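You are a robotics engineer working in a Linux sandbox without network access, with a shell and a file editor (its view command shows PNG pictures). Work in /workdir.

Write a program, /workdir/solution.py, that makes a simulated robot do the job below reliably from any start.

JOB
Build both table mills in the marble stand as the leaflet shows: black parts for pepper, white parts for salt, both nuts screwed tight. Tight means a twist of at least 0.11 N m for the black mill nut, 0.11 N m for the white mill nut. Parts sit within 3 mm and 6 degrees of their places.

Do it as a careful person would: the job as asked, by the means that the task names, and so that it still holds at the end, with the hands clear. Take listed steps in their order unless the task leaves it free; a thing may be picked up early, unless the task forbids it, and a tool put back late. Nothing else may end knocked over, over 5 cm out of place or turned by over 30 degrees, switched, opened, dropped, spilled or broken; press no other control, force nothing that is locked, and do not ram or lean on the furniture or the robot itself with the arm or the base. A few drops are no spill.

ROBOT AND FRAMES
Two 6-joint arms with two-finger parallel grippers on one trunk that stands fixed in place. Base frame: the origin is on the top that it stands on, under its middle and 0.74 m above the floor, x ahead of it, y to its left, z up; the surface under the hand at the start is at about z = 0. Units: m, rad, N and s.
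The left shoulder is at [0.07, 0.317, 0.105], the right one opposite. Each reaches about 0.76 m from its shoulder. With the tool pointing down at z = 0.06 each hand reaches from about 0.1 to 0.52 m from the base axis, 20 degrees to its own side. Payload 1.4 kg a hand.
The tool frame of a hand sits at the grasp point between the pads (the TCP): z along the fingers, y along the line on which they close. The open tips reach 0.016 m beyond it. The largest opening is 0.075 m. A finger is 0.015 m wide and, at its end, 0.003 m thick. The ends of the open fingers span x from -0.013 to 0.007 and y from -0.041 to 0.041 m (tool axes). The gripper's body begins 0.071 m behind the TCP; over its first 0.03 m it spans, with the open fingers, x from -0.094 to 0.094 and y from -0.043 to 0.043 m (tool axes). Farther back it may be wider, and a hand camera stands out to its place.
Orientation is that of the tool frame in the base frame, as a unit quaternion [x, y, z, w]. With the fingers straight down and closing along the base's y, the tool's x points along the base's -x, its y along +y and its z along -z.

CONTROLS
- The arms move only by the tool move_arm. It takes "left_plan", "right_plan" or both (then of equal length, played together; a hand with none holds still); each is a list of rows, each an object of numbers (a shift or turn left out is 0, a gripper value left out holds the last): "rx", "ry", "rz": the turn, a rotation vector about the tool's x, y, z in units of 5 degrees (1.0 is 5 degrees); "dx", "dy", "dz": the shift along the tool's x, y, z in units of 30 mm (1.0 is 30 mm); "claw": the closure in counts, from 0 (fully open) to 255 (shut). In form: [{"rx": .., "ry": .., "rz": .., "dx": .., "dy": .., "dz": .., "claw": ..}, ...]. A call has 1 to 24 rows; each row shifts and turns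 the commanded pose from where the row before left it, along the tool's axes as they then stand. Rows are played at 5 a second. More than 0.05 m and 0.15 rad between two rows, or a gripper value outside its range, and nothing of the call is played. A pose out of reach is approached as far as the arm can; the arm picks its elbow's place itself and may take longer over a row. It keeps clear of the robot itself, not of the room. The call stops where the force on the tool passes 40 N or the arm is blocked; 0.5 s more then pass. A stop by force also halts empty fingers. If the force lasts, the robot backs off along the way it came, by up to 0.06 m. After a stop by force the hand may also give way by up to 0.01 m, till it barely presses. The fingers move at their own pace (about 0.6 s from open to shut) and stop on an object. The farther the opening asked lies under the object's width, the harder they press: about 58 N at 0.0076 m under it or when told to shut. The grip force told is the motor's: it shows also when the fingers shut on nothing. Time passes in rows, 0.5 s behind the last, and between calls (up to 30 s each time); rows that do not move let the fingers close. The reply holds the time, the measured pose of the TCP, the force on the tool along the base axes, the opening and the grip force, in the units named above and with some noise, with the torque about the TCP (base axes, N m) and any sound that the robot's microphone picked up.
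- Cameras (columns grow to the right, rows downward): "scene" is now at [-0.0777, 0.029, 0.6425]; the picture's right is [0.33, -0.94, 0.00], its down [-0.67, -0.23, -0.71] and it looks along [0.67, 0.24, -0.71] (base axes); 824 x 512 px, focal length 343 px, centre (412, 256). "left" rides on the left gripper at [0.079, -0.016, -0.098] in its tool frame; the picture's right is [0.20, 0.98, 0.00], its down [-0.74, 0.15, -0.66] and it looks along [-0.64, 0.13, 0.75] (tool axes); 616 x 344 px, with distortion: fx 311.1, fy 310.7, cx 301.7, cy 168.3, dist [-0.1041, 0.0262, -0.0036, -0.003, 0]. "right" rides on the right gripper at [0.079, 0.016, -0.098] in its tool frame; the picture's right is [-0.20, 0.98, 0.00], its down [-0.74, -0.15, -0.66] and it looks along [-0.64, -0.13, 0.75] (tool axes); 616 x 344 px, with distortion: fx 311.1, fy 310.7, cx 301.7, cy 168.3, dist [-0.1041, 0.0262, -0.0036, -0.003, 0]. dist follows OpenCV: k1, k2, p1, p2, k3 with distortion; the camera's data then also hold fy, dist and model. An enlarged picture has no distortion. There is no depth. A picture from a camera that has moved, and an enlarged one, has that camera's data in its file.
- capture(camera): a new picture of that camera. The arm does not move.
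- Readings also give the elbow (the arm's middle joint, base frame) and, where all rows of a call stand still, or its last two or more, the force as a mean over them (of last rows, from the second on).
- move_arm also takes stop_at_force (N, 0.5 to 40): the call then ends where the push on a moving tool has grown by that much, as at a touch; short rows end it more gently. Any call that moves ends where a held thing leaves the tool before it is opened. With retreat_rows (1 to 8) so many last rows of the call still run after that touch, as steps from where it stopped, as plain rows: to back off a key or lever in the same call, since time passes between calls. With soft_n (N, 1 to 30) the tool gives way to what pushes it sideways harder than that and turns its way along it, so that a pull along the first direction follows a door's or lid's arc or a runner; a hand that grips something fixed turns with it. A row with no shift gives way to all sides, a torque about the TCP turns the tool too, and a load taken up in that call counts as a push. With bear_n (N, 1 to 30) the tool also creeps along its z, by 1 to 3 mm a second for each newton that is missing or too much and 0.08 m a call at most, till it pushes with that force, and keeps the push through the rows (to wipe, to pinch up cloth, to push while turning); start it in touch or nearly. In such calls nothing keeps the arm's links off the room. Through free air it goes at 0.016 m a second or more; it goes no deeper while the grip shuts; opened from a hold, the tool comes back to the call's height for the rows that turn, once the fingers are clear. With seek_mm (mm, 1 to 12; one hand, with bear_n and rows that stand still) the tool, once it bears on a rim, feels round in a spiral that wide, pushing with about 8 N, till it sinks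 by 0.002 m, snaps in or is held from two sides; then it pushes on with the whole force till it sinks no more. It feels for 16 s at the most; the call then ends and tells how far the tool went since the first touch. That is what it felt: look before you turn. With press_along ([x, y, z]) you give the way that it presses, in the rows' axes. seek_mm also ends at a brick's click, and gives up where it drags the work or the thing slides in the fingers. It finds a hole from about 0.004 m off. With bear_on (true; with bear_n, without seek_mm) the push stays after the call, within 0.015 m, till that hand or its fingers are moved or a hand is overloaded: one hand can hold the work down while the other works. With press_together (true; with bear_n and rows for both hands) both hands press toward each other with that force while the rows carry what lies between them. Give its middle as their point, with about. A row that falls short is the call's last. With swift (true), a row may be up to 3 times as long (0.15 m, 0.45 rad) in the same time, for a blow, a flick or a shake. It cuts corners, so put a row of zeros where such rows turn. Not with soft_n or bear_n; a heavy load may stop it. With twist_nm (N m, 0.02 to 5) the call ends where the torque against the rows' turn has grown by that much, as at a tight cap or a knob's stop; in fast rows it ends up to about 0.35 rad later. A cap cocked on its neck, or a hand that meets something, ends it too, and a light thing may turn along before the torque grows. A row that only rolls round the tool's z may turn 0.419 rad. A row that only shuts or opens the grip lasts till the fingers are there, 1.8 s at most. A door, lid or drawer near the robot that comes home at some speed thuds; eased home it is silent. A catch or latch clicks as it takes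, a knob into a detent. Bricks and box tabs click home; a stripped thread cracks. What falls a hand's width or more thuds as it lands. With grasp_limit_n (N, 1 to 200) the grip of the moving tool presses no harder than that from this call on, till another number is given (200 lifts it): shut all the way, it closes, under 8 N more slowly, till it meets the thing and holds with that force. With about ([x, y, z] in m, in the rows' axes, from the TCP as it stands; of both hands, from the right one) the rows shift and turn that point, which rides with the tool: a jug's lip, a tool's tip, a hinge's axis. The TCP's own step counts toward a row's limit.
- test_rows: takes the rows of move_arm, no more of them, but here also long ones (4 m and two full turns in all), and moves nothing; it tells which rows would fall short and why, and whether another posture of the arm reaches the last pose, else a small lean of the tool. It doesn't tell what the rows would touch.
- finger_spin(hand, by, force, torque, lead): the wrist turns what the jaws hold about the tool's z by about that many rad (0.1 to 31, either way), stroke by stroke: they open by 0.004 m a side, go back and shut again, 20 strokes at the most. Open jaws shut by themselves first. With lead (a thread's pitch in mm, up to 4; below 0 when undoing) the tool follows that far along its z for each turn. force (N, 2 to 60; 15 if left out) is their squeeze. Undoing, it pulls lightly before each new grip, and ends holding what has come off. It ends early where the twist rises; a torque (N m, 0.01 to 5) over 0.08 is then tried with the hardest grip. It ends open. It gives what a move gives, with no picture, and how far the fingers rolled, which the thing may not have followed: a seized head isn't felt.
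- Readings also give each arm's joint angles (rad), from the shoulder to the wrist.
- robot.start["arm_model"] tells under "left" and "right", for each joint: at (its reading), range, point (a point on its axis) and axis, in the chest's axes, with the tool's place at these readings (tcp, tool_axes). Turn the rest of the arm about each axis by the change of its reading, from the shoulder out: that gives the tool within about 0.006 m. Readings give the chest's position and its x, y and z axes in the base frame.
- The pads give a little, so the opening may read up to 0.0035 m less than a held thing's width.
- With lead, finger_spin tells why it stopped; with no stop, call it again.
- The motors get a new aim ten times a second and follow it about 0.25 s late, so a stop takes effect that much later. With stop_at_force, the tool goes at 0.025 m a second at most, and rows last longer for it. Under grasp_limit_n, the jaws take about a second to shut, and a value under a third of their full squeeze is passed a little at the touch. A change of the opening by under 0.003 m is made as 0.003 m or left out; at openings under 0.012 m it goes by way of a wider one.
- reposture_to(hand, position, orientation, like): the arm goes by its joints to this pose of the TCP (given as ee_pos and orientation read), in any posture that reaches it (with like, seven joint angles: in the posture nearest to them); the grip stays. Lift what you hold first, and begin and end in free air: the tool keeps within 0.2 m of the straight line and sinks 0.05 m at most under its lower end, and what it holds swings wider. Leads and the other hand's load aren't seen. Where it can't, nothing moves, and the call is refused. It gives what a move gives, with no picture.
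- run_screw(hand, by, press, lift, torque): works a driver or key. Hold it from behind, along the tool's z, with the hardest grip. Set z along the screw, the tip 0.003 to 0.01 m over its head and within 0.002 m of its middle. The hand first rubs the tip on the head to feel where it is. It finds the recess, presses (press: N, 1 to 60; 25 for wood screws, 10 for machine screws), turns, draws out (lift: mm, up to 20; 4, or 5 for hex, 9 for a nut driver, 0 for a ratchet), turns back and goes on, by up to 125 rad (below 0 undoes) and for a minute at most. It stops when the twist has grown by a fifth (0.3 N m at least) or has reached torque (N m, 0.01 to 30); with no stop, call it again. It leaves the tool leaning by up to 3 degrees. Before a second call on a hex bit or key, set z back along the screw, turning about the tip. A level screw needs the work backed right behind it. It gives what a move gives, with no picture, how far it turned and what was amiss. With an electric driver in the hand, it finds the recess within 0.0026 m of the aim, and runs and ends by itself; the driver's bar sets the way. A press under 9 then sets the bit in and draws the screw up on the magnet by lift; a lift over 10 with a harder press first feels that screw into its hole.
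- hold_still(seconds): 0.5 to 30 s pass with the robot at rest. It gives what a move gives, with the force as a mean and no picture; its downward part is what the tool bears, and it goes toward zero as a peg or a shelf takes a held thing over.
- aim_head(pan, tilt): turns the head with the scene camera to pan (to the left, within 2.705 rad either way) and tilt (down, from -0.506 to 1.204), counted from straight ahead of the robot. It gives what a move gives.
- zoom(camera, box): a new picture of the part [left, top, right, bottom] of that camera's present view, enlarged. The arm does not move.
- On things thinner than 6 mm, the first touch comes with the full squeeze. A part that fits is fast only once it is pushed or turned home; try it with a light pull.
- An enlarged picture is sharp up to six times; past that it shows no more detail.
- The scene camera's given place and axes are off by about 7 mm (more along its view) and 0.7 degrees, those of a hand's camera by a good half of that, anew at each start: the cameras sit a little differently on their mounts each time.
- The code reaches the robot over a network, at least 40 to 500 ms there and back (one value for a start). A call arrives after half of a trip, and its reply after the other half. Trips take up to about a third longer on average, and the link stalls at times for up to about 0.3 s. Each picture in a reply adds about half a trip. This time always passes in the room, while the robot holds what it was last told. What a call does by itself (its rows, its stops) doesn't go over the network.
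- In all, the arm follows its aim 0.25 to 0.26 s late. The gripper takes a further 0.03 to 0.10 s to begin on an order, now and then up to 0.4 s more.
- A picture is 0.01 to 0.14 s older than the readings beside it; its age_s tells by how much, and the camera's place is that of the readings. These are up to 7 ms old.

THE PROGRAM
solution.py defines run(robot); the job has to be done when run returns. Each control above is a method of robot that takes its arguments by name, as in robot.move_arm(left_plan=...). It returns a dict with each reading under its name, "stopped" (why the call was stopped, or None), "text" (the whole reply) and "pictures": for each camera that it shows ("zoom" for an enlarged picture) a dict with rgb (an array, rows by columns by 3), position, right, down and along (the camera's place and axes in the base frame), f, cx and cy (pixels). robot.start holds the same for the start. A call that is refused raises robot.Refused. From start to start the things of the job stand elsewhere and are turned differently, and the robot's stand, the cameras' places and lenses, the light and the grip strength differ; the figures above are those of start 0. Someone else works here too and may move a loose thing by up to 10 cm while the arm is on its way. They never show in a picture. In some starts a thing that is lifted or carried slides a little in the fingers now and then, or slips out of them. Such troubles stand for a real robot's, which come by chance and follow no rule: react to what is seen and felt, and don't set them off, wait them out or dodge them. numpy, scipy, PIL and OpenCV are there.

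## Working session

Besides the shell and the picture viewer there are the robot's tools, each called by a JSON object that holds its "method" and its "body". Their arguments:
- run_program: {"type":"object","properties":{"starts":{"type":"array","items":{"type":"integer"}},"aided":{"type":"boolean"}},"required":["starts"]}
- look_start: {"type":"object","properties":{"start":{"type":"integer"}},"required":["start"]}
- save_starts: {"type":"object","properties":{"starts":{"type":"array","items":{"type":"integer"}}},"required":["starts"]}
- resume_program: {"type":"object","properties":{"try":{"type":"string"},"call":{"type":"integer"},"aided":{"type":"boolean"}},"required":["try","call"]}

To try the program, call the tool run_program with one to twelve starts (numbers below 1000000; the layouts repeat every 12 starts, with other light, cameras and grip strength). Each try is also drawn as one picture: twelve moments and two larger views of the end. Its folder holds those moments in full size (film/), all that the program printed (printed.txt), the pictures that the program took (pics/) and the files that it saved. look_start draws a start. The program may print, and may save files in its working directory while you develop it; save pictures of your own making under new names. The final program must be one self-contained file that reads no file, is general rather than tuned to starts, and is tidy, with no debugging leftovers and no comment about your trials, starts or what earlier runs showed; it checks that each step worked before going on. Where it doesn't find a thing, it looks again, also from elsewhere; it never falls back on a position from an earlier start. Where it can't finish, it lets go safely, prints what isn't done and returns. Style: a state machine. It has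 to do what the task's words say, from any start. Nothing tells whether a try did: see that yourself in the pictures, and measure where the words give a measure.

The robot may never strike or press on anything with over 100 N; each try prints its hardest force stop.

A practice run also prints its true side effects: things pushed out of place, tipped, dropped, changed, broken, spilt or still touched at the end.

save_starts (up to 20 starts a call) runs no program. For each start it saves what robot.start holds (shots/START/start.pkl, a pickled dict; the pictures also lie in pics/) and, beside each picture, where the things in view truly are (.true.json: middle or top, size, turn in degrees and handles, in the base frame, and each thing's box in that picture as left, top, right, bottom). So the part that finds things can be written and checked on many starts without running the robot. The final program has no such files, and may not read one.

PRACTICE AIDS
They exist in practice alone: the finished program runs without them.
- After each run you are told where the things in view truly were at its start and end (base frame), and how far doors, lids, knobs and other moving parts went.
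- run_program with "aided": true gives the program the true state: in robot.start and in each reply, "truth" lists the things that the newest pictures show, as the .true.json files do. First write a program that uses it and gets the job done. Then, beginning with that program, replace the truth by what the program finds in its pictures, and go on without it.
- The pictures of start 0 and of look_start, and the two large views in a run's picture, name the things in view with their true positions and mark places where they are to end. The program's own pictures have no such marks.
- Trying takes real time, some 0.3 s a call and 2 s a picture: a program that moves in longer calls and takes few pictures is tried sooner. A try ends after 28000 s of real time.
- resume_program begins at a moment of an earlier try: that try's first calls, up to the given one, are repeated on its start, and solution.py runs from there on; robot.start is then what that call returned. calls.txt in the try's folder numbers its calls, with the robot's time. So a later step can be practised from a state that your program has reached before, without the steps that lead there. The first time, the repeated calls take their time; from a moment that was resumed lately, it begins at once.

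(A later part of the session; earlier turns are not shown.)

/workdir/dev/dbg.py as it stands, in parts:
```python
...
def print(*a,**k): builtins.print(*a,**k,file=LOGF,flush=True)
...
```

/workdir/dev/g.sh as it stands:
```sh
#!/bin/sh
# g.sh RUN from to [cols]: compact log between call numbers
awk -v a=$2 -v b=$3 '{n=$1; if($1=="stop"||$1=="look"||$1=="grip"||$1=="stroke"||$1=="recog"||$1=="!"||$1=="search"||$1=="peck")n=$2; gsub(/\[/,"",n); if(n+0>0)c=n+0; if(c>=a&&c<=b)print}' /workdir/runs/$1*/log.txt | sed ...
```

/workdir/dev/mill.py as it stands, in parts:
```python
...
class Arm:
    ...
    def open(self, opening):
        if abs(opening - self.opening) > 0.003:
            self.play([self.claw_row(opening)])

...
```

{"method": "run_program", "body": {"starts": [47,39,48,49,50,54,56,57,58], "aided": true}}

```text
start 47: the program ran to its end; ended at 2001 s after 1830 calls; force stops 0; side effects: none; picture: runs/036_start47/film.png
truly, at the start (base frame, m): marble mill stand middle [0.384, 0.333, 0.013], turned -99.0 degrees; peppercorn jar middle [0.432, 0.147, 0.074], turned -21.0 degrees; mill spring middle [0.512, 0.507, 0.008], turned 72.0 degrees; black grinding ring middle [0.318, 0.162, 0.012], turned 78.0 degrees; black grinding cone middle [0.215, 0.566, 0.01], turned -12.0 degrees; steel mill crown middle [0.508, -0.095, 0.025], turned 36.0 degrees; rock salt jar middle [0.363, 0.064, 0.074], turned -89.0 degrees; mill spring middle [0.374, 0.512, 0.008], turned -35.0 degrees; white grinding ring middle [0.149, 0.389, 0.012], turned -16.0 degrees; white grinding cone middle [0.432, 0.513, 0.01], turned 147.0 degrees; steel mill crown middle [0.19, 0.129, 0.025], turned 83.0 degrees; black mill nut middle [0.126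, 0.201, 0.009], turned -10.0 degrees; white mill nut middle [0.429, 0.033, 0.009], turned -45.0 degrees; red crossbar middle [0.4, -0.3, 0.021], turned 0.0 degrees; bar rest middle [0.4, -0.255, 0.007], turned 0.0 degrees; funnel bridge middle [0.4, -0.215, 0.018], turned 0.0 degrees
truly, at the end (base frame, m): marble mill stand middle [0.385, 0.333, 0.013], turned -99.0 degrees; peppercorn jar middle [0.404, 0.387, 0.086], turned 159.0 degrees; mill spring middle [0.386, 0.277, 0.116], turned 12.0 degrees; black grinding cone middle [0.403, 0.386, 0.134], turned 61.0 degrees; steel mill crown middle [0.385, 0.278, 0.127], turned 71.0 degrees; rock salt jar middle [0.385, 0.277, 0.086], turned -67.0 degrees; mill spring middle [0.403, 0.386, 0.116], turned 55.0 degrees; white grinding ring middle [0.386, 0.277, 0.12], turned 150.0 degrees; white grinding cone middle [0.48, -0.019, 0.011], turned -20.0 degrees; steel mill crown middle [0.404, 0.386, 0.127], turned -126.0 degrees; black mill nut middle [0.404, 0.387, 0.16], turned 117.0 degrees; white mill nut middle [0.385, 0.277, 0.16], turned -47.0 degrees

start 39: the program ran to its end; ended at 2012 s after 1568 calls; force stops 0; side effects: none; picture: runs/036_start39/film.png
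truly, at the start (base frame, m): marble mill stand middle [0.368, 0.299, 0.013], turned -89.0 degrees; peppercorn jar middle [0.404, 0.023, 0.074], turned 116.0 degrees; mill spring middle [0.451, 0.374, 0.008], turned -151.0 degrees; black grinding ring middle [0.417, 0.106, 0.012], turned -120.0 degrees; black grinding cone middle [0.407, 0.441, 0.01], turned -131.0 degrees; steel mill crown middle [0.558, -0.094, 0.025], turned -149.0 degrees; rock salt jar middle [0.208, 0.096, 0.074], turned -10.0 degrees; mill spring middle [0.292, 0.373, 0.008], turned 109.0 degrees; white grinding ring middle [0.142, 0.427, 0.012], turned -114.0 degrees; steel mill crown middle [0.315, 0.092, 0.025], turned 99.0 degrees; white mill nut middle [0.397, -0.076, 0.009], turned 50.0 degrees; red crossbar middle [0.4, -0.3, 0.021], turned 0.0 degrees; bar rest middle [0.4, -0.255, 0.007], turned 0.0 degrees; funnel bridge middle [0.4, -0.215, 0.018], turned 0.0 degrees; black thumb nut middle [0.465, -0.43, 0.009], turned -180.0 degrees; red press base middle [0.35, -0.465, 0.097], turned -90.0 degrees
truly, at the end (base frame, m): marble mill stand middle [0.369, 0.299, 0.013], turned -89.0 degrees; peppercorn jar middle [0.377, 0.355, 0.086], turned -66.0 degrees; mill spring middle [0.377, 0.355, 0.116], turned -89.0 degrees; black grinding ring middle [0.377, 0.355, 0.12], turned 64.0 degrees; black grinding cone middle [0.376, 0.355, 0.134], turned 39.0 degrees; steel mill crown middle [0.378, 0.246, 0.127], turned 121.0 degrees; rock salt jar middle [0.379, 0.245, 0.086], turned -123.0 degrees; steel mill crown middle [0.376, 0.355, 0.127], turned -71.0 degrees; black mill nut middle [0.377, 0.355, 0.16], turned -9.0 degrees; white mill nut middle [0.379, 0.245, 0.16], turned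 -34.0 degrees

start 48: the program ran to its end; ended at 1553 s after 1140 calls; force stops 0; side effects: none; picture: runs/036_start48/film.png
truly, at the start (base frame, m): marble mill stand middle [0.369, 0.289, 0.013], turned -86.0 degrees; peppercorn jar middle [0.52, -0.117, 0.074], turned 154.0 degrees; mill spring middle [0.138, 0.457, 0.008], turned 65.0 degrees; black grinding ring middle [0.351, 0.465, 0.012], turned -31.0 degrees; black grinding cone middle [0.281, 0.469, 0.01], turned 119.0 degrees; steel mill crown middle [0.451, 0.103, 0.025], turned 59.0 degrees; rock salt jar middle [0.335, 0.073, 0.074], turned -123.0 degrees; mill spring middle [0.487, 0.372, 0.008], turned -167.0 degrees; white grinding ring middle [0.574, 0.466, 0.012], turned 4.0 degrees; white grinding cone middle [0.421, 0.439, 0.01], turned -165.0 degrees; steel mill crown middle [0.47, 0.013, 0.025], turned 148.0 degrees; black mill nut middle [0.473, 0.509, 0.009], turned -36.0 degrees; white mill nut middle [0.479, 0.214, 0.009], turned -27.0 degrees; red crossbar middle [0.4, -0.3, 0.021], turned 0.0 degrees; bar rest middle [0.4, -0.255, 0.007], turned 0.0 degrees; funnel bridge middle [0.4, -0.215, 0.018], turned 0.0 degrees
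truly, at the end (base frame, m): marble mill stand middle [0.369, 0.289, 0.013], turned -86.0 degrees; peppercorn jar middle [0.375, 0.346, 0.086], turned 151.0 degrees; mill spring middle [0.382, 0.235, 0.116], turned 150.0 degrees; black grinding ring middle [0.375, 0.345, 0.12], turned 66.0 degrees; steel mill crown middle [0.375, 0.346, 0.127], turned -68.0 degrees; rock salt jar middle [0.383, 0.235, 0.086], turned 85.0 degrees; white grinding ring middle [0.382, 0.235, 0.12], turned -144.0 degrees; steel mill crown middle [0.382, 0.234, 0.127], turned -94.0 degrees; black mill nut middle [0.375, 0.346, 0.16], turned 97.0 degrees; white mill nut middle [0.383, 0.235, 0.16], turned 111.0 degrees

start 49: the program ran to its end; ended at 1782 s after 1646 calls; force stops 0; side effects: none; picture: runs/036_start49/film.png
truly, at the start (base frame, m): marble mill stand middle [0.312, 0.384, 0.013], turned -88.0 degrees; peppercorn jar middle [0.242, 0.067, 0.074], turned -109.0 degrees; mill spring middle [0.375, 0.201, 0.008], turned 155.0 degrees; black grinding ring middle [0.216, 0.576, 0.012], turned -27.0 degrees; black grinding cone middle [0.235, 0.187, 0.01], turned -142.0 degrees; steel mill crown middle [0.332, 0.037, 0.025], turned -16.0 degrees; rock salt jar middle [0.148, 0.178, 0.074], turned 73.0 degrees; mill spring middle [0.14, 0.485, 0.008], turned 35.0 degrees; white grinding ring middle [0.413, 0.468, 0.012], turned 43.0 degrees; white grinding cone middle [0.294, 0.238, 0.01], turned 167.0 degrees; steel mill crown middle [0.333, 0.143, 0.025], turned 11.0 degrees; black mill nut middle [0.325, 0.584, 0.009], turned -145.0 degrees; white mill nut middle [0.447, 0.168, 0.009], turned 34.0 degrees; red crossbar middle [0.35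, -0.25, 0.021], turned 0.0 degrees; black thumb nut middle [0.415, -0.38, 0.009], turned -180.0 degrees; bar rest middle [0.35, -0.205, 0.007], turned 0.0 degrees
truly, at the end (base frame, m): marble mill stand middle [0.312, 0.384, 0.013], turned -88.0 degrees; peppercorn jar middle [0.318, 0.438, 0.086], turned -72.0 degrees; mill spring middle [0.375, 0.201, 0.008], turned 155.0 degrees; black grinding ring middle [0.216, 0.576, 0.012], turned -27.0 degrees; black grinding cone middle [0.235, 0.187, 0.01], turned -142.0 degrees; steel mill crown middle [0.332, 0.037, 0.025], turned -16.0 degrees; rock salt jar middle [0.123, 0.294, 0.025], turned 3.0 degrees; mill spring middle [0.14, 0.485, 0.008], turned 35.0 degrees; white grinding ring middle [0.413, 0.468, 0.012], turned 43.0 degrees; white grinding cone middle [0.294, 0.238, 0.01], turned 167.0 degrees; steel mill crown middle [0.333, 0.143, 0.025], turned 11.0 degrees; black mill nut middle [0.325, 0.584, 0.009], turned -145.0 degrees; white mill nut middle [0.447, 0.168, 0.009], turned 34.0 degrees

start 50: the program ran to its end; ended at 1537 s after 1402 calls; force stops 0; side effects: none; picture: runs/036_start50/film.png
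truly, at the start (base frame, m): marble mill stand middle [0.304, 0.42, 0.013], turned -92.0 degrees; peppercorn jar middle [0.406, 0.322, 0.074], turned -6.0 degrees; mill spring middle [0.357, 0.159, 0.008], turned -17.0 degrees; black grinding ring middle [0.275, 0.624, 0.012], turned -71.0 degrees; black grinding cone middle [0.127, 0.495, 0.01], turned -115.0 degrees; steel mill crown middle [0.31, 0.053, 0.025], turned -144.0 degrees; rock salt jar middle [0.137, -0.029, 0.074], turned 165.0 degrees; mill spring middle [0.56, 0.514, 0.008], turned 93.0 degrees; white grinding ring middle [0.35, 0.582, 0.012], turned -179.0 degrees; white grinding cone middle [0.393, 0.078, 0.01], turned -159.0 degrees; steel mill crown middle [0.338, 0.236, 0.025], turned 138.0 degrees; black mill nut middle [0.124, 0.354, 0.009], turned -143.0 degrees; white mill nut middle [0.414, 0.225, 0.009], turned 76.0 degrees; red crossbar middle [0.35, -0.25, 0.021], turned 0.0 degrees; black thumb nut middle [0.415, -0.38, 0.009], turned -180.0 degrees; bar rest middle [0.35, -0.205, 0.007], turned 0.0 degrees
truly, at the end (base frame, m): marble mill stand middle [0.305, 0.42, 0.013], turned -92.0 degrees; peppercorn jar middle [0.316, 0.476, 0.086], turned -60.0 degrees; black grinding ring middle [0.316, 0.475, 0.12], turned -172.0 degrees; black grinding cone middle [0.315, 0.476, 0.134], turned 124.0 degrees; steel mill crown middle [0.316, 0.476, 0.127], turned -127.0 degrees; rock salt jar middle [0.313, 0.366, 0.086], turned 169.0 degrees; mill spring middle [0.312, 0.366, 0.116], turned 31.0 degrees; white grinding ring middle [0.313, 0.366, 0.12], turned 46.0 degrees; steel mill crown middle [0.312, 0.365, 0.127], turned 71.0 degrees; black mill nut middle [0.316, 0.476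, 0.16], turned -56.0 degrees; white mill nut middle [0.313, 0.366, 0.16], turned 21.0 degrees

start 54: the program ran to its end; ended at 1574 s after 1233 calls; force stops 0; side effects: none; picture: runs/036_start54/film.png
truly, at the start (base frame, m): marble mill stand middle [0.395, 0.281, 0.013], turned 92.0 degrees; peppercorn jar middle [0.456, -0.12, 0.074], turned 90.0 degrees; mill spring middle [0.238, 0.095, 0.017], turned -112.0 degrees; black grinding ring middle [0.436, -0.045, 0.012], turned 68.0 degrees; black grinding cone middle [0.125, 0.014, 0.01], turned -112.0 degrees; steel mill crown middle [0.493, -0.294, 0.025], turned 43.0 degrees; rock salt jar middle [0.276, -0.214, 0.074], turned 151.0 degrees; mill spring middle [0.483, 0.184, 0.008], turned 120.0 degrees; white grinding ring middle [0.524, 0.258, 0.012], turned 119.0 degrees; white grinding cone middle [0.105, 0.143, 0.01], turned 12.0 degrees; steel mill crown middle [0.326, 0.047, 0.025], turned 95.0 degrees; black mill nut middle [0.138, 0.237, 0.009], turned -56.0 degrees; white mill nut middle [0.263, -0.009, 0.009], turned -8.0 degrees; funnel bridge middle [0.4, -0.415, 0.018], turned 0.0 degrees; bar rest middle [0.4, -0.455, 0.007], turned 0.0 degrees; mill parts board middle [0.256, 0.184, 0.01], turned -91.0 degrees
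truly, at the end (base frame, m): marble mill stand middle [0.396, 0.281, 0.013], turned 92.0 degrees; peppercorn jar middle [0.391, 0.227, 0.086], turned 80.0 degrees; steel mill crown middle [0.392, 0.227, 0.127], turned 120.0 degrees; rock salt jar middle [0.387, 0.337, 0.086], turned -177.0 degrees; mill spring middle [0.39, 0.227, 0.116], turned 72.0 degrees; white grinding ring middle [0.387, 0.337, 0.12], turned 74.0 degrees; steel mill crown middle [0.387, 0.337, 0.127], turned 132.0 degrees; black mill nut middle [0.391, 0.227, 0.16], turned 14.0 degrees; white mill nut middle [0.387, 0.337, 0.16], turned 70.0 degrees

start 56: the program ran to its end; ended at 1713 s after 1459 calls; force stops 0; side effects: none; picture: runs/036_start56/film.png
truly, at the start (base frame, m): marble mill stand middle [0.412, 0.259, 0.013], turned -122.0 degrees; peppercorn jar middle [0.455, -0.009, 0.074], turned -128.0 degrees; mill spring middle [0.27, 0.062, 0.006], turned 26.0 degrees; black grinding ring middle [0.216, 0.347, 0.012], turned -115.0 degrees; black grinding cone middle [0.571, 0.346, 0.01], turned 92.0 degrees; steel mill crown middle [0.46, -0.116, 0.025], turned 2.0 degrees; rock salt jar middle [0.146, -0.013, 0.074], turned 91.0 degrees; mill spring middle [0.184, 0.26, 0.017], turned -70.0 degrees; white grinding ring middle [0.275, 0.412, 0.012], turned -28.0 degrees; white grinding cone middle [0.185, -0.191, 0.01], turned -79.0 degrees; steel mill crown middle [0.244, -0.291, 0.025], turned -5.0 degrees; black mill nut middle [0.385, 0.08, 0.009], turned -74.0 degrees; white mill nut middle [0.326, -0.057, 0.009], turned -21.0 degrees; funnel bridge middle [0.4, -0.365, 0.018], turned 0.0 degrees; bar rest middle [0.4, -0.405, 0.007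], turned 0.0 degrees; red crossbar middle [0.4, -0.45, 0.021], turned 0.0 degrees
truly, at the end (base frame, m): marble mill stand middle [0.413, 0.259, 0.013], turned -122.0 degrees; peppercorn jar middle [0.45, 0.302, 0.086], turned 77.0 degrees; black grinding cone middle [0.45, 0.302, 0.134], turned -72.0 degrees; steel mill crown middle [0.45, 0.301, 0.127], turned -146.0 degrees; rock salt jar middle [0.392, 0.209, 0.086], turned 101.0 degrees; steel mill crown middle [0.391, 0.209, 0.127], turned 138.0 degrees; black mill nut middle [0.45, 0.302, 0.16], turned 127.0 degrees; white mill nut middle [0.392, 0.209, 0.16], turned 33.0 degrees

start 57: the program ran to its end; ended at 1570 s after 1677 calls; force stops 0; side effects: none; picture: runs/036_start57/film.png
truly, at the start (base frame, m): marble mill stand middle [0.33, 0.273, 0.013], turned -87.0 degrees; peppercorn jar middle [0.365, 0.026, 0.074], turned -91.0 degrees; steel mill crown middle [0.494, -0.123, 0.025], turned -122.0 degrees; rock salt jar middle [0.219, 0.049, 0.074], turned -175.0 degrees; mill spring middle [0.391, 0.133, 0.008], turned 48.0 degrees; white grinding cone middle [0.223, 0.119, 0.01], turned 154.0 degrees; steel mill crown middle [0.11, -0.091, 0.025], turned 122.0 degrees; black mill nut middle [0.287, 0.121, 0.009], turned 44.0 degrees; white mill nut middle [0.116, 0.209, 0.009], turned -85.0 degrees; funnel bridge middle [0.35, -0.265, 0.018], turned 0.0 degrees; red crossbar middle [0.35, -0.35, 0.021], turned 0.0 degrees; bar rest middle [0.35, -0.305, 0.007], turned 0.0 degrees; black thumb nut middle [0.415, -0.48, 0.009], turned -180.0 degrees; leaflet middle [0.577, 0.147, 0.133], turned -89.0 degrees; mill parts board middle [0.195, 0.285,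 0.01], turned -90.0 degrees; red press base middle [0.3, -0.515, 0.097], turned -90.0 degrees
truly, at the end (base frame, m): marble mill stand middle [0.33, 0.273, 0.013], turned -87.0 degrees; peppercorn jar middle [0.337, 0.328, 0.086], turned 90.0 degrees; steel mill crown middle [0.337, 0.328, 0.127], turned -89.0 degrees; rock salt jar middle [0.342, 0.217, 0.086], turned -129.0 degrees; mill spring middle [0.341, 0.217, 0.116], turned -16.0 degrees; white grinding ring middle [0.342, 0.217, 0.12], turned 127.0 degrees; white grinding cone middle [0.341, 0.217, 0.134], turned -124.0 degrees; steel mill crown middle [0.138, 0.33, 0.026], turned -91.0 degrees; black mill nut middle [0.287, 0.121, 0.009], turned 44.0 degrees; white mill nut middle [0.116, 0.209, 0.009], turned -85.0 degrees

start 58: the program ran to its end; ended at 2320 s after 1363 calls; force stops 0; side effects: none; picture: runs/036_start58/film.png
truly, at the start (base frame, m): marble mill stand middle [0.38, 0.301, 0.013], turned -89.0 degrees; peppercorn jar middle [0.246, 0.042, 0.074], turned -123.0 degrees; mill spring middle [0.461, 0.28, 0.008], turned 32.0 degrees; black grinding ring middle [0.478, 0.346, 0.012], turned -82.0 degrees; black grinding cone middle [0.223, 0.517, 0.01], turned 115.0 degrees; steel mill crown middle [0.484, -0.071, 0.025], turned 144.0 degrees; rock salt jar middle [0.38, 0.129, 0.074], turned 36.0 degrees; white grinding ring middle [0.506, 0.484, 0.012], turned -66.0 degrees; white grinding cone middle [0.355, 0.521, 0.01], turned -179.0 degrees; steel mill crown middle [0.373, 0.031, 0.025], turned 41.0 degrees; black mill nut middle [0.46, 0.017, 0.009], turned -135.0 degrees; white mill nut middle [0.284, 0.132, 0.009], turned -8.0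 degrees; red crossbar middle [0.4, -0.3, 0.021], turned 0.0 degrees; bar rest middle [0.4, -0.255, 0.007], turned 0.0 degrees; funnel bridge middle [0.4, -0.215, 0.018], turned 0.0 degrees; black thumb nut middle [0.465, -0.43, 0.009], turned -180.0 degrees
truly, at the end (base frame, m): marble mill stand middle [0.38, 0.301, 0.013], turned -89.0 degrees; peppercorn jar middle [0.389, 0.358, 0.086], turned 170.0 degrees; mill spring middle [0.39, 0.247, 0.116], turned 48.0 degrees; black grinding ring middle [0.388, 0.357, 0.12], turned 85.0 degrees; steel mill crown middle [0.389, 0.248, 0.127], turned -16.0 degrees; rock salt jar middle [0.39, 0.247, 0.086], turned 87.0 degrees; white grinding ring middle [0.39, 0.247, 0.12], turned -53.0 degrees; white grinding cone middle [0.39, 0.248, 0.134], turned 176.0 degrees; steel mill crown middle [0.389, 0.358, 0.127], turned -32.0 degrees; black mill nut middle [0.389, 0.358, 0.16], turned 170.0 degrees; white mill nut middle [0.39, 0.247, 0.16], turned 69.0 degrees
```

```bash
cd /workdir/dev; python sm.py 036 | cut -c1-260 | grep -v "^ *$" | awk '{k=$0; sub(/@[0-9]+/,"",k); if(k!=p)print; p=k}' | cut -c1-200 | head -150; grep -h "MB END" ../runs/036*/log.txt
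```

```text
036_start39 jap:o/8e0.9 jas:o/9e0.5 
   @177 xxxxxxxxxoxxxx fit_in: the spring does not come in line with the pepper mill
   ! 333 ['heard: thud']
   @332  deliver: injected: the held thing left the tool
   @369  the spring of the pepper mill does not sit right
   @369  regrip: the steel spring was lost from sight
   @407  the spring of the pepper mill does not sit right
   @407  regrip: the steel spring was lost from sight
   @444  the spring of the pepper mill does not sit right
   @444  regrip: the steel spring was lost from sight
   ! 447 ['left hand out of reach, approached as far as the arm can: row 7 (row 7: joint 4 at its end (
   @481  the spring of the pepper mill does not sit right
   @481  regrip: the steel spring was lost from sight
   @517  the spring of the pepper mill does not sit right
   @517  regrip: the steel spring was lost from sight
   ! 520 ['left hand out of reach, approached as far as the arm can: row 6 (row 6: joint 4 at its end (
   @520  check: the spring is not seen on the pepper mill
   spp:oo/46e1.2 sps:oo/6e1.5 rip:o/9e0.4 ris:xo/8e0.7 
   @860  pick: the black cone was lost from sight
   cos:oxxo/8e0.8 S965 S973 cop:oo/7e0.6 crp:oo/8e0.9 crs:oo/10e0.5 nup:o/7e0.5 tight(21+1.5,1.6,1.5,1.5,1.5,.55,.08,.1 h139.99) nus:xxxxxo/19e1.2 tight(21+1.5,1.5,1.5,1.5,.74,.19,.2 h140.18) 
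   @1566  both mills are built
   [1568 t2010 cpu340] 405 MB END
036_start47 
   @66  deliver: injected: the held thing left the tool
   jap:o/6e1.4 jas:o/6e0.8 spp:oxo/9e1.2 
   @287  deliver: injected: the held thing left the tool
   @349  pick: the steel spring is not where it was seen
   @411  pick: the fingers did not get round the steel spring
   @542  shove steel spring [-51.7  18.8   0. ]
   R2 
   @613  pick: the fingers did not get round the steel spring
   sps:oo/7e0.9 rip:o/8e0.5 S925 S946 S954 
   @976  deliver: injected: the held thing left the tool
   ris:o/8e0.9 cop:oo/6e0.9 
   ! 1178 ['heard: thud']
   @1177  deliver: injected: the held thing left the tool
   cos:/1e110.1 crp:oo/13e0.7 
   @1301  watch 1315 ['left', 'right', 'scene'] 2
   crs:oo/11e0.6 
   ! 1435 ['right hand out of reach, approached as far as the arm can: row 22 (row 22: the arm would me
   ! 1442 ['left hand out of reach, approached as far as the arm can: row 3 (row 3: the arm would meet 
   ! 1446 ['left hand out of reach, approached as far as the arm can: row 1 (row 1: the arm would meet 
   ! 1450 ['left hand out of reach, approached as far as the arm can: row 1 (row 1: the arm would meet 
   ! 1454 ['left hand out of reach, approached as far as the arm can: row 1 (row 1: the arm would meet 
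   ! 1458 ['left hand out of reach, approached as far as the arm can: row 1 (row 1: the arm would meet 
   ! 1462 ['left hand out of reach, approached as far as the arm can: row 1 (row 1: the arm would meet 
   ! 1466 ['left hand out of reach, approached as far as the arm can: row 1 (row 1: the arm would meet 
   @1432  fit_in: the nut does not come in line with the pepper mill
   nup:o/14e0.4 tight(26+1.5,1.5,1.5,1.5,1.1,.11,.12 h140.11) nus:o/7e1.3 tight(17+1.5,1.5,1.5,1.5,1.5,1.5,1.5,1.5,1.5,1.5,1.5,.16,.13 h139.94) 
   @1828  both mills are built
   [1830 t2000 cpu410] 416 MB END
036_start48 
   @126  deliver: the left arm stopped in row 9 (left hand): the held thing left the tool
   jap:o/5e0.9 jas:o/7e0.6 spp:oo/6e1.9 sps:oo/6e0.8 rip:o/7e0.7 ris:o/8e0.7 cop:oo/6e0.7 cos:oxo/8e1.0 
   @632  deliver: injected: the held thing left the tool
   crp:oo/8e0.4 crs:oxo/9e0.9 nup:o/7e0.9 tight(24+1.5,1.5,.3,.37,.05,.39,.06,.39,.06,.08 h140.43) nus:o/6e0.4 tight(23+1.5,1.5,1.3,.06,.06 h140.59) 
   @1138  both mills are built
   [1140 t1552 cpu246] 412 MB END
036_start49 jap:o/8e1.9 
   @131  deliver: injected: the held thing left the tool
   @182  pick: the white jar is not where it was seen
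   ! 186 ['left hand out of reach, approached as far as the arm can: row 5 (row 5: joint 4 at its end (
   @229  pick: the white jar is not where it was seen
   ! 233 ['left hand out of reach, approached as far as the arm can: row 4 (row 4: joint 4 at its end (
   @277  pick: the white jar is not where it was seen
   ! 380 ['left hand out of reach, approached as far as the arm can: row 5 (row 5: joint 4 at its end (
   S441 R2 
   @447  pick: the white jar is not where it was seen
   ! 451 ['left hand out of reach, approached as far as the arm can: row 6 (row 6: joint 4 at its end (
   S510 S525 
   @528  pick: the left arm stopped in row 4 (left hand): the held thing left the tool
   ! 542 ['left hand out of reach, approached as far as the arm can: row 6 (row 6: joint 4 at its end (
   @588  pick: the white jar is not where it was seen
   S698 R4 
   @707  shove white jar [27.5 47.6  0. ]
   @711  choose: neither hand can get at the white jar
   S846 R51 
   @850  pick: the white jar is not where it was seen
   S911 S925 S944 
   @990  pick: the white jar is not where it was seen
   S1054 
   @1037  choose: neither hand can get at the white jar
   S1118 
   @1103  choose: neither hand can get at the white jar
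   S1183 R19 
   @1195  pick: the white jar is not where it was seen
   ! 1200 ['left hand out of reach, approached as far as the arm can: row 4 (row 4: joint 4 at its end 
   S1257 R1 
   @1262  shove white jar [ -9.6 -54.2   0. ]
   @1262  pick: the white jar is not where it was seen
   ! 1267 ['left hand out of reach, approached as far as the arm can: row 4 (row 4: joint 4 at its end 
   S1326 R4 
   @1334  choose: neither hand can get at the white jar
   S1407 S1421 
   @1393  choose: neither hand can get at the white jar
   S1476 S1490 S1505 R12 
   @1509  choose: neither hand can get at the white jar
   S1575 S1584 S1599 S1614 
   @1618  choose: neither hand can get at the white jar
   @1646  not done: the pepper mill lacks its spring, ring, cone, crown, nut
   @1646  not done: the salt mill lacks its jar, spring, ring, cone, crown, nut
   [1646 t1769 cpu1024] 484 MB END
036_start50 
   @84  deliver: injected: the held thing left the tool
   jap:o/5e0.4 jas:o/6e0.9 
   @257  deliver: injected: the held thing left the tool
   spp:oo/6e1.0 S459 S474 S482 S490 S508 S533 sps:oo/6e1.9 rip:o/7e0.8 
   @637  pick: the white ring was lost from sight
   ris:o/9e0.8 cop:oxo/7e1.4 cos:oo/6e1.0 crp:oo/11e1.1 crs:oo/10e0.6 R1 R1 nup:o/11e0.5 tight(19+1.5,1.5,1.5,1.5,1.5,.98,.07,.05 h139.96) 
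   ! 1206 ['heard: thud']
   @1205  deliver: injected: the held thing left the tool
   nus:o/6e0.6 tight(21+1.5,1.5,1.5,.86,.35,.39,.42,.7,.21,.24 h140.38) 
   @1400  both mills are built
   [1402 t1536 cpu286] 425 MB END
036_start54 
   @63  deliver: injected: the held thing left the tool
   jas:o/6e1.1 jap:o/6e0.9 sps:oo/8e0.5 spp:oo/6e0.8 ris:o/7e0.6 
   @427  deliver: injected: the held thing left the tool
   rip:o/7e0.7 cos:oxxo/8e0.9 cop:oo/6e0.8 crs:oo/7e0.3 
   @704  deliver: injected: the held thing left the tool
   crp:oxo/10e1.2 nus:o/6e1.0 tight(20+1.6,1.5,1.5,1.4,.07,.05 h140.11) 
   @1024  deliver: injected: the held thing left the tool
   nup:xxxxo/14e1.0 tight(19+1.5,1.6,1.5,1.6,1.5,.28,.31 h139.65) 
   @1231  both mills are built
   [1233 t1573 cpu288] 453 MB END
036_start56 jap:o/6e0.4 jas:o/8e0.6 
   @183  watch 195 ['left', 'right', 'scene'] 2
   spp:oo/9e0.9 
   @313  deliver: injected: the held thing left the tool
   sps:oo/8e0.7 rip:o/9e0.2 ris:o/8e0.4 
   @585  deliver: injected: the held thing left the tool
   @628  pick: the black cone was lost from sight
   @655  pick: the black cone is not where it was seen
   cop:oxo/11e0.9 cos:oxxxxo/12e1.3 crp:oo/12e0.8 
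   @901  deliver: the left arm stopped in row 8 (left hand): the held thing left the tool
   @943  deliver: the right arm stopped in row 6 (right hand): the held thing left the tool
   crs:oo/9e0.4 nup:o/7e0.9 tight(18+1.5,1.5,1.5,1.5,1.5,1.5,1.5,1.1,.12,.15 h140.21) 
   @1279  deliver: the left arm stopped in row 9 (left hand): the held thing left the tool
   nus:o/8e0.6 tight(20+1.5,1.5,1.5,1.5,.51,.07,.06 h140.3) 
   @1457  both mills are built
   [1459 t1712 cpu305] 427 MB END
036_start57 
   @62  deliver: injected: the held thing left the tool
   @67  check: the jar is not seen on the pepper mill
   jap:o/6e1.4 jas:o/6e1.1 spp:oo/6e1.2 sps:oo/7e0.9 rip:xo/8e0.4 S499 
   @516  deliver: injected: the held thing left the tool
   ris:o/7e0.7 cop:oo/6e0.5 
   @641  pick: the white cone was lost from sight
   cos:oo/8e0.4 
   ! 740 ['heard: thud']
[1568 t2010 cpu340] 405 MB END
[1830 t2000 cpu410] 416 MB END
[1140 t1552 cpu246] 412 MB END
[1646 t1769 cpu1024] 484 MB END
[1402 t1536 cpu286] 425 MB END
[1233 t1573 cpu288] 453 MB END
[1459 t1712 cpu305] 427 MB END
[1677 t1570 cpu609] 497 MB END
[1363 t2317 cpu257] 415 MB END
```

```bash
cd /workdir/dev; sh g.sh 036_start39 150 400 200 | grep -v "^ look" | head -75
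```

```text
 150 G [0.4 -1.3 17.7] 0.6 true [0. -1.1 18. 1.] r[0.4 -3.5 18.8]0.95/0.88 s[0.6 -1.2 18.5]0.90/0.72 e[0.3 -1.5 17.8]
 grip 152 [36.8 -1.1 80.] -> [37.2 -1. 79.6] [-0.5 0. -0.9] w 0.0503 0.82
 154 G [-0.5 -0.5 9.9] 0.5 true [-1. -1.1 9. 1.] r[-0.5 -0.7 9.8]0.95/0.85 s[-0.3 -0.3 10.1]0.88/0.70 e[-0.6 -0.8 9.1]
 peck 154 ok [-0.4 0.1] play 1.2 next [-0.2 0.]
 159 G [-1. 0.2 1.1] 0.2 true [-1. -0.1 0. 0.] r[-1. -0.1 0.9]0.92/0.86 s[-1. 0.3 0.8]0.89/0.82
the jar of the salt mill is in place
[164 t161 cpu27] PICK left steel spring [292.1 373. 8.] lean 0.52 side 0.0 open 0.033 hold 0.011
 recog 167 spring+1.0:0.77/0.76 spring+1.0:0.70/0.68 spring-0.1:0.67/0.65 spring-0.0:0.49/0.45 pale 0.95 det 2.2 off [-0.3 -1.6 -1.3]
 grip 177 [2.8 0. 25.3] -> [2.5 0. 24.6] [-0.5 0. -0.9] w 0.0111 0.64
[177 t178 cpu28] DELIVER
 185 G [-6.3 -1.6 175.8] 0.4 true [-6. -2. 175. 4. 0.] l[-3.5 -0.5 173.7]0.68/0.75 r[-5.8 -1. 176.5]0.91/0.61 h0.69[-2.9 -0.5 175.1] e[-1.7 -1.1 172.8]
 189 G [0.2 -0.5 161.] 1.7 true [0. -1. 160. 4. 0.] l[3.6 0.5 159.]0.69/0.72 r[0.2 -0.2 160.9]0.91/0.66 h0.65[3.5 0.3 158.9] e[-0.3 -0.6 161.1]
 193 G [1.7 0.4 155.] 2.5 true [1. -1. 154. 4. 0.] l[5.8 1.5 153.3]0.72/0.65 r[1. 0.6 154.1]0.91/0.70 h0.71[3.9 1. 151.4] e[1.2 -0.6 155.]
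 197 G [0.6 -0.2 154.1] 1.3 true [-1. -2. 153. 2. 0.] l[4.6 0.8 152.5]0.74/0.72 r[-0.3 -0. 152.9]0.96/0.69 h0.72[2.3 0.3 150.6] e[-0.2 -0.9 153.8]
 201 G [2. 0.3 149.9] 1.3 true [4. 0. 147. 2. 4.] l[8.8 2.1 147.5]0.65/0.69 r[0.4 1.2 147.5]0.58/0.57 h0.75[3.6 1.5 145.1] e[8.9 3.1 148.8]
 peck 201 MISS [2.1 0.3] play 1.5 next [-0.2 0.]
 no mill in right 205
 205 G [-9.9 -2.8 149.4] 1.2 true [-1. -1. 141. 2. 0.] l[-6.3 -2.1 149.3]0.47/0.64 e[-8.8 -1.3 143.5]
 peck 205 MISS [-10. -2.8] play 1.5 next [-0.2 0.]
 211 G [8.2 1.8 152.] 1.1 true [8. 0. 148. 2. 2.] l[6.5 0.7 155.3]0.50/0.64 r[6.2 2.1 148.6]0.89/0.48 h0.55[9.7 2.2 152.] e[4.2 -0.7 155.1]
 peck 211 MISS [8. 1.9] play 1.5 next [-0.2 0.]
 215 G [0.3 0.6 151.] 0.3 true [2. -1. 148. 2. 3.] l[5.4 1.8 149.8]0.60/0.68 r[-1.1 1.3 148.8]0.92/0.60 h0.66[2.4 1.7 146.3] e[1.8 0.5 152.7]
 peck 215 MISS [0.3 0.6] play 1.5 next [-0.5 -0.5]
 219 G [0.1 0.2 153.4] 1.9 true [-1. -1. 151. 4. 0.] l[2.8 0.5 153.7]0.58/0.62 r[-1.1 0.3 151.6]0.94/0.66 h0.65[2.6 0.9 149.2] e[-5.2 0.6 154.]
 223 G [-0.2 0.4 149.8] 0.7 true [2. -1. 148. 2. 3.] l[5.1 1.6 148.6]0.66/0.65 r[-1.6 0.9 147.4]0.92/0.63 h0.70[2. 1.4 145.1] e[6.6 1. 150.2]
 peck 223 MISS [-0.1 0.4] play 1.5 next [-0.5 -1.2]
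 227 G [-0.1 -0.6 149.8] 1.2 true [2. -1. 147. 2. 4.] l[4.7 0.5 149.]0.62/0.65 r[-1.5 -0. 147.4]0.89/0.60 h0.71[2.5 0.5 144.9] e[1.4 -1.5 149.8]
 peck 227 MISS [0. -0.5] play 1.5 next [-1.5 -0.8]
 231 G [-0.9 -0.8 149.5] 1.1 true [1. -2. 148. 2. 3.] l[3.3 0.1 148.9]0.65/0.65 r[-2.2 -0.4 147.2]0.98/0.64 h0.69[1.9 0.2 145.2] e[-2.9 -1.2 149.8]
 peck 231 MISS [-0.8 -0.7] play 1.5 next [-1.8 1.2]
 235 G [-2. -1. 149.5] 1.8 true [1. -2. 148. 2. 3.] l[2.8 0.2 148.2]0.70/0.69 r[-3.1 -0.7 147.6]0.94/0.60 h0.74[0.6 -0.1 145.5] e[-0.7 0.8 149.4]
 peck 235 MISS [-1.7 -0.9] play 1.5 next [-1.2 2.]
 239 G [-1.1 0. 149.5] 0.8 true [-3. -2. 152. 3. 0.] l[-7.3 -3. 158.1]0.50/0.61 r[-3.1 0.3 146.]0.88/0.71 h0.67[0.3 0.8 143.7] e[-9.2 -2.4 153.]
 243 G [-0. 1.1 151.1] 0.7 true [-2. -1. 154. 3. 0.] l[3.2 1.3 153.]0.73/0.67 r[-2.7 1. 146.9]0.78/0.73 h0.69[0.9 1.8 144.7] e[-0.8 1.7 152.2]
 247 G [-0.6 2.7 151.9] 0.7 true [-3. 1. 156. 3. 0.] l[3. 2.9 153.7]0.73/0.64 r[-3.1 2.7 147.9]0.86/0.74 h0.68[1. 3.6 145.7] e[-0.6 2.8 152.4]
 grip 250 [0.9 0.4 27.2] -> [1.6 0.5 25.5] [-0.5 -0. -0.9] w 0.0111 0.65
 251 G [-3.3 2.2 146.4] 1.2 true [-3. 0. 148. 2. 2.] l[-0.8 2.4 148.5]0.74/0.65 r[-6. 2.1 141.7]0.80/0.66 h0.71[-3.4 2.6 140.5] e[2.4 1.2 145.]
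 peck 251 MISS [-3.2 2.4] play 1.5 next [1. -2.]
 255 G [-0.1 -1.5 145.8] 0.7 true [-1. -3. 148. 2. 1.] l[2.3 -1.4 147.7]0.76/0.67 r[-2.8 -1.4 141.1]0.85/0.65 h0.70[0.4 -0.9 139.1] e[-2.3 -1.4 146.2]
 peck 255 ok [-0. -1.4] play 1.5 next [0.5 -2.]
 259 G [0.1 -1.3 145.4] 1.2 true [-1. -3. 148. 2. 2.] l[3.2 -1. 147.2]0.75/0.64 r[-2.7 -1.5 140.8]0.87/0.65 h0.70[1. -0.7 138.9] e[0.4 -1.6 145.6]
 263 G [0.3 -1.4 145.8] 1.0 true [0. -3. 148. 2. 2.] l[3. -1.2 147.2]0.75/0.66 r[-2.5 -1.6 141.3]0.82/0.63 h0.69[1.5 -0.9 139.] e[0.9 -1.4 145.6]
 grip 266 [1.2 0. 27.1] -> [3. 0.4 27.9] [-0.5 0. -0.9] w 0.0111 0.56
 267 G [5.1 -1.8 145.2] 2.3 true [8. -3. 147. 4. 4.] l[9.6 -0.7 144.4]0.70/0.56 r[3.2 -1.7 142.2]0.81/0.46 h0.72[6.9 -0.9 138.3] e[10. -0.7 144.]
 peck 267 MISS [5.4 -1.8] play 0.7 next [0.8 -2.]
 grip 270 [3. 0.4 27.9] -> [2.2 0.5 24.9] [-0.5 0. -0.9] w 0.0111 0.58
 271 G [6.2 -1. 147.3] 2.9 true [7. -3. 148. 4. 3.] l[8.7 -0.9 149.]0.69/0.58 r[3.6 -1.3 142.4]0.88/0.55 h0.71[6.1 -0.9 141.2] e[4. -0.7 145.6]
 peck 271 MISS [6.6 -1.] play 0.7 next [0.8 -2.]
 275 G [6.2 -1.3 146.5] 2.7 true [5. -3. 148. 4. 1.] l[7.3 -1.5 148.5]0.76/0.59 r[3.4 -1.9 141.3]0.77/0.52 h0.68[4.7 -1.7 140.7] e[1.3 -2.8 146.6]
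 peck 275 MISS [6.6 -1.3] play 0.7 next [0.8 -2.]
 279 G [6.4 -1.4 146.3] 3.2 true [4. -3. 148. 4. 0.] l[6.8 -1.7 148.4]0.77/0.64 r[3.3 -2.1 140.8]0.78/0.52 h0.68[3.7 -2.1 140.6] e[3.9 -1.7 146.6]
 peck 279 MISS [6.8 -1.4] play 0.7 next [0.8 -2.]
 283 G [-2.1 -4.6 150.3] 0.7 true [-2. -4. 148. 7. 5.] l[4.9 -2.7 147.9]0.77/0.66 r[-4.8 -5.3 147.4]0.50/0.51 h0.60[-4.4 -5.1 145.] e[-5. -3.5 149.6]
 287 G [3.1 -3.1 148.1] 0.8 true [-1. -4. 147. 8. 4.] l[4.9 -2.7 147.8]0.75/0.65 r[1.9 -4.1 146.9]0.56/0.53 h0.65[2.4 -3.9 144.7] e[-0.3 -1.6 150.1]
 291 G [4.2 -2.8 146.7] 1.3 true [-1. -3. 147. 7. 4.] l[4.9 -2.9 147.6]0.74/0.64 r[2. -4. 143.9]0.57/0.47 h0.63[3.1 -3.6 143.3] e[2.2 -2. 148.3]
 295 G [4. -2.7 146.9] 1.3 true [-2. -2. 148. 7. 5.] l[5.1 -2.6 147.4]0.76/0.67 r[1.7 -3.9 144.]0.48/0.52 h0.63[2.6 -3.5 143.4] e[2.7 -1.9 146.9]
 299 G [4.1 -2.6 146.7] 1.0 true [-3. -2. 148. 6. 5.] l[5.1 -2.6 147.6]0.75/0.63 r[2. -3.7 143.9]0.57/0.53 h0.62[2.6 -3.5 143.2] e[2.6 -2.4 147.1]
 303 G [3.4 -2.7 147.2] 3.7 true [-3. -2. 148. 4. 5.] l[4.6 -2.6 147.9]0.75/0.64 r[1.4 -3.7 144.2]0.55/0.49 h0.63[1.9 -3.5 143.9] e[3.9 -1.4 146.3]
 307 G [3.7 -2.6 146.9] 2.2 true [-2. -1. 148. 6. 4.] l[4.7 -2.5 147.7]0.75/0.63 r[1.6 -3.5 144.]0.48/0.52 h0.65[2.4 -3.3 143.9] e[5.7 -2.1 146.4]
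 311 G [3.4 -2.7 147.5] 2.3 true [0. -1. 148. 6. 4.] l[4.7 -2.5 147.8]0.74/0.64 r[1.9 -3.5 145.7]0.56/0.51 h0.66[2.5 -3.2 143.5] e[4.5 -2.3 146.5]
fit_in: the spring does not come in line with the pepper mill
[311 t301 cpu66] RECOVER
[312 t305 cpu66] SURVEY
 stand [368.2 298.6] -89.0 lack [('spring', 'steel')] clutter 9 crs0.82 crs0.84 nuw0.91 nub0.79 rib0.96 cob0.86 cow0.90 riw0.89 sps0.87
[332 t310 cpu72] DELIVER
 ! 333 ['heard: thud']
 INJECT 333 steel spring row 2 at [357.3 351.5 201.2]
deliver: injected: the held thing left the tool
[335 t327 cpu72] RECOVER
[337 t330 cpu72] SURVEY
 UNMATCHED [('mill spring', array([286., 290., 6.]), 90)]
 stand [368.1 298.8] -89.0 lack [] clutter 9 crs0.83 crs0.84 nuw0.91 nub0.81 rib0.96 cob0.85 cow0.89 riw0.89 sps0.87
 367 G [0.9 -2.6 146.5] 2.6 true [75. 20. -12. 0. 0.] l[1.3 -2.9 146.1]0.75/0.42 r nopart
 369 G [1.7 -2.4 145.6] 2.8 true [75. 20. -12. 0. 0.] l[5.2 -1.5 142.2]0.75/0.43 r nopart
[369 t353 cpu86] REGRIP
```

```bash
cd /workdir/dev; sh g.sh 036_start47 1175 1232 220 | head -20; python - <<'E'
import re,glob,collections
# scores of the last reading before "is in place"
D=collections.defaultdict(list)
for f in sorted(glob.glob('/workdir/runs/03[146]_*/log.txt')):
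    last=None
    for l in open(f):
        if re.match(r'\s*\d+ G',l): last=l
        m=re.match(r'the (\w+) of the (\w+) mill is in place',l)
        if m:
            s=dict((a,float(c)) for a,b,c in re.findall(r' ([lrs])\[[^\]]*\](\d\.\d+)/(\d\.\d+)',last))
            D[m.group(1),m.group(2)].append((s.get('l',0),max(s.get('r',0),s.get('s',0))))
for k,v in D.items():
    v=sorted(v,key=sum); print(k,len(v),' '.join(f'{a:.2f}+{b:.2f}' for a,b in v[:7]),'| med',v[len(v)//2])
E
```

```text
 grip 1177 [0.8 0. 24.7] -> [2.6 -0.3 25.7] [-0.3 0. -0.9] w 0.0206 0.68
[1177 t1041 cpu287] DELIVER
 ! 1178 ['heard: thud']
 INJECT 1178 white cone row 16 at [384.6 287.1 212.4]
deliver: injected: the held thing left the tool
[1180 t1049 cpu287] RECOVER
[1182 t1052 cpu287] SURVEY
 UNMATCHED [('white grinding cone', array([480., -19., 11.]), 90)]
 stand [386.6 334.6] -100.0 lack [] clutter 12 crs0.85 crs0.75 nub0.87 nuw0.93
 1206 G [-0.8 0.1 110.3] 1.1 true [21. 108. 112. 0. 0.] l[-3. 0.1 113.2]0.81/0.56 r nopart
the cone of the salt mill is in place
[1215 t1092 cpu303] PICK left steel crown [191.4 129.5 25.] lean 0.38 side 0.0 open 0.074 hold 0.025
 recog 1218 crown+1.0:0.86/0.93 crown+1.0:0.86/0.93 crown-1.0:0.60/0.64 pale 1.07 det 0.23 off [7.5 2.2 2.7]
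 look 1221 0.81 d0.2 [9.2 -2.4 74.7]
 look 1223 0.81 d0.2 [8.3 -2.4 50.6]
 look 1225 0.84 d0.2 [8.2 0.4 38.9]
 grip 1228 [8.2 0. 38.9] -> [8. 0.7 38.] [-0.4 -0. -0.9] w 0.0512 0.85
[1228 t1105 cpu304] DELIVER
('jar', 'pepper') 21 0.00+0.67 0.00+0.68 0.00+0.71 0.00+0.72 0.00+0.73 0.00+0.74 0.00+0.74 | med (0, 0.79)
('jar', 'salt') 20 0.00+0.76 0.00+0.79 0.00+0.79 0.00+0.80 0.00+0.81 0.00+0.81 0.00+0.81 | med (0, 0.82)
('spring', 'pepper') 20 0.73+0.61 0.75+0.63 0.72+0.66 0.69+0.70 0.75+0.64 0.74+0.66 0.71+0.69 | med (0.74, 0.73)
('spring', 'salt') 20 0.46+0.00 0.65+0.47 0.64+0.49 0.65+0.49 0.72+0.44 0.63+0.53 0.67+0.50 | med (0.73, 0.53)
('ring', 'pepper') 20 0.68+0.76 0.74+0.75 0.73+0.80 0.77+0.77 0.73+0.84 0.76+0.81 0.81+0.76 | med (0.8, 0.8)
('ring', 'salt') 20 0.81+0.82 0.82+0.86 0.82+0.87 0.85+0.85 0.79+0.92 0.85+0.87 0.88+0.85 | med (0.82, 0.92)
('cone', 'pepper') 18 0.49+0.00 0.53+0.52 0.62+0.49 0.59+0.56 0.52+0.63 0.60+0.56 0.58+0.62 | med (0.63, 0.58)
('cone', 'salt') 18 0.56+0.00 0.71+0.63 0.72+0.63 0.74+0.64 0.75+0.64 0.74+0.66 0.73+0.69 | med (0.73, 0.71)
('crown', 'pepper') 18 0.81+0.56 0.81+0.63 0.80+0.66 0.82+0.66 0.80+0.69 0.79+0.71 0.81+0.73 | med (0.84, 0.78)
('crown', 'salt') 17 0.77+0.57 0.75+0.70 0.85+0.68 0.79+0.75 0.81+0.74 0.81+0.74 0.81+0.75 | med (0.81, 0.77)
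('nut', 'pepper') 16 0.69+0.83 0.80+0.72 0.80+0.73 0.74+0.80 0.83+0.72 0.85+0.70 0.72+0.83 | med (0.85, 0.72)
('nut', 'salt') 17 0.73+0.60 0.77+0.60 0.74+0.64 0.79+0.60 0.75+0.65 0.82+0.61 0.85+0.61 | med (0.83, 0.7)
```

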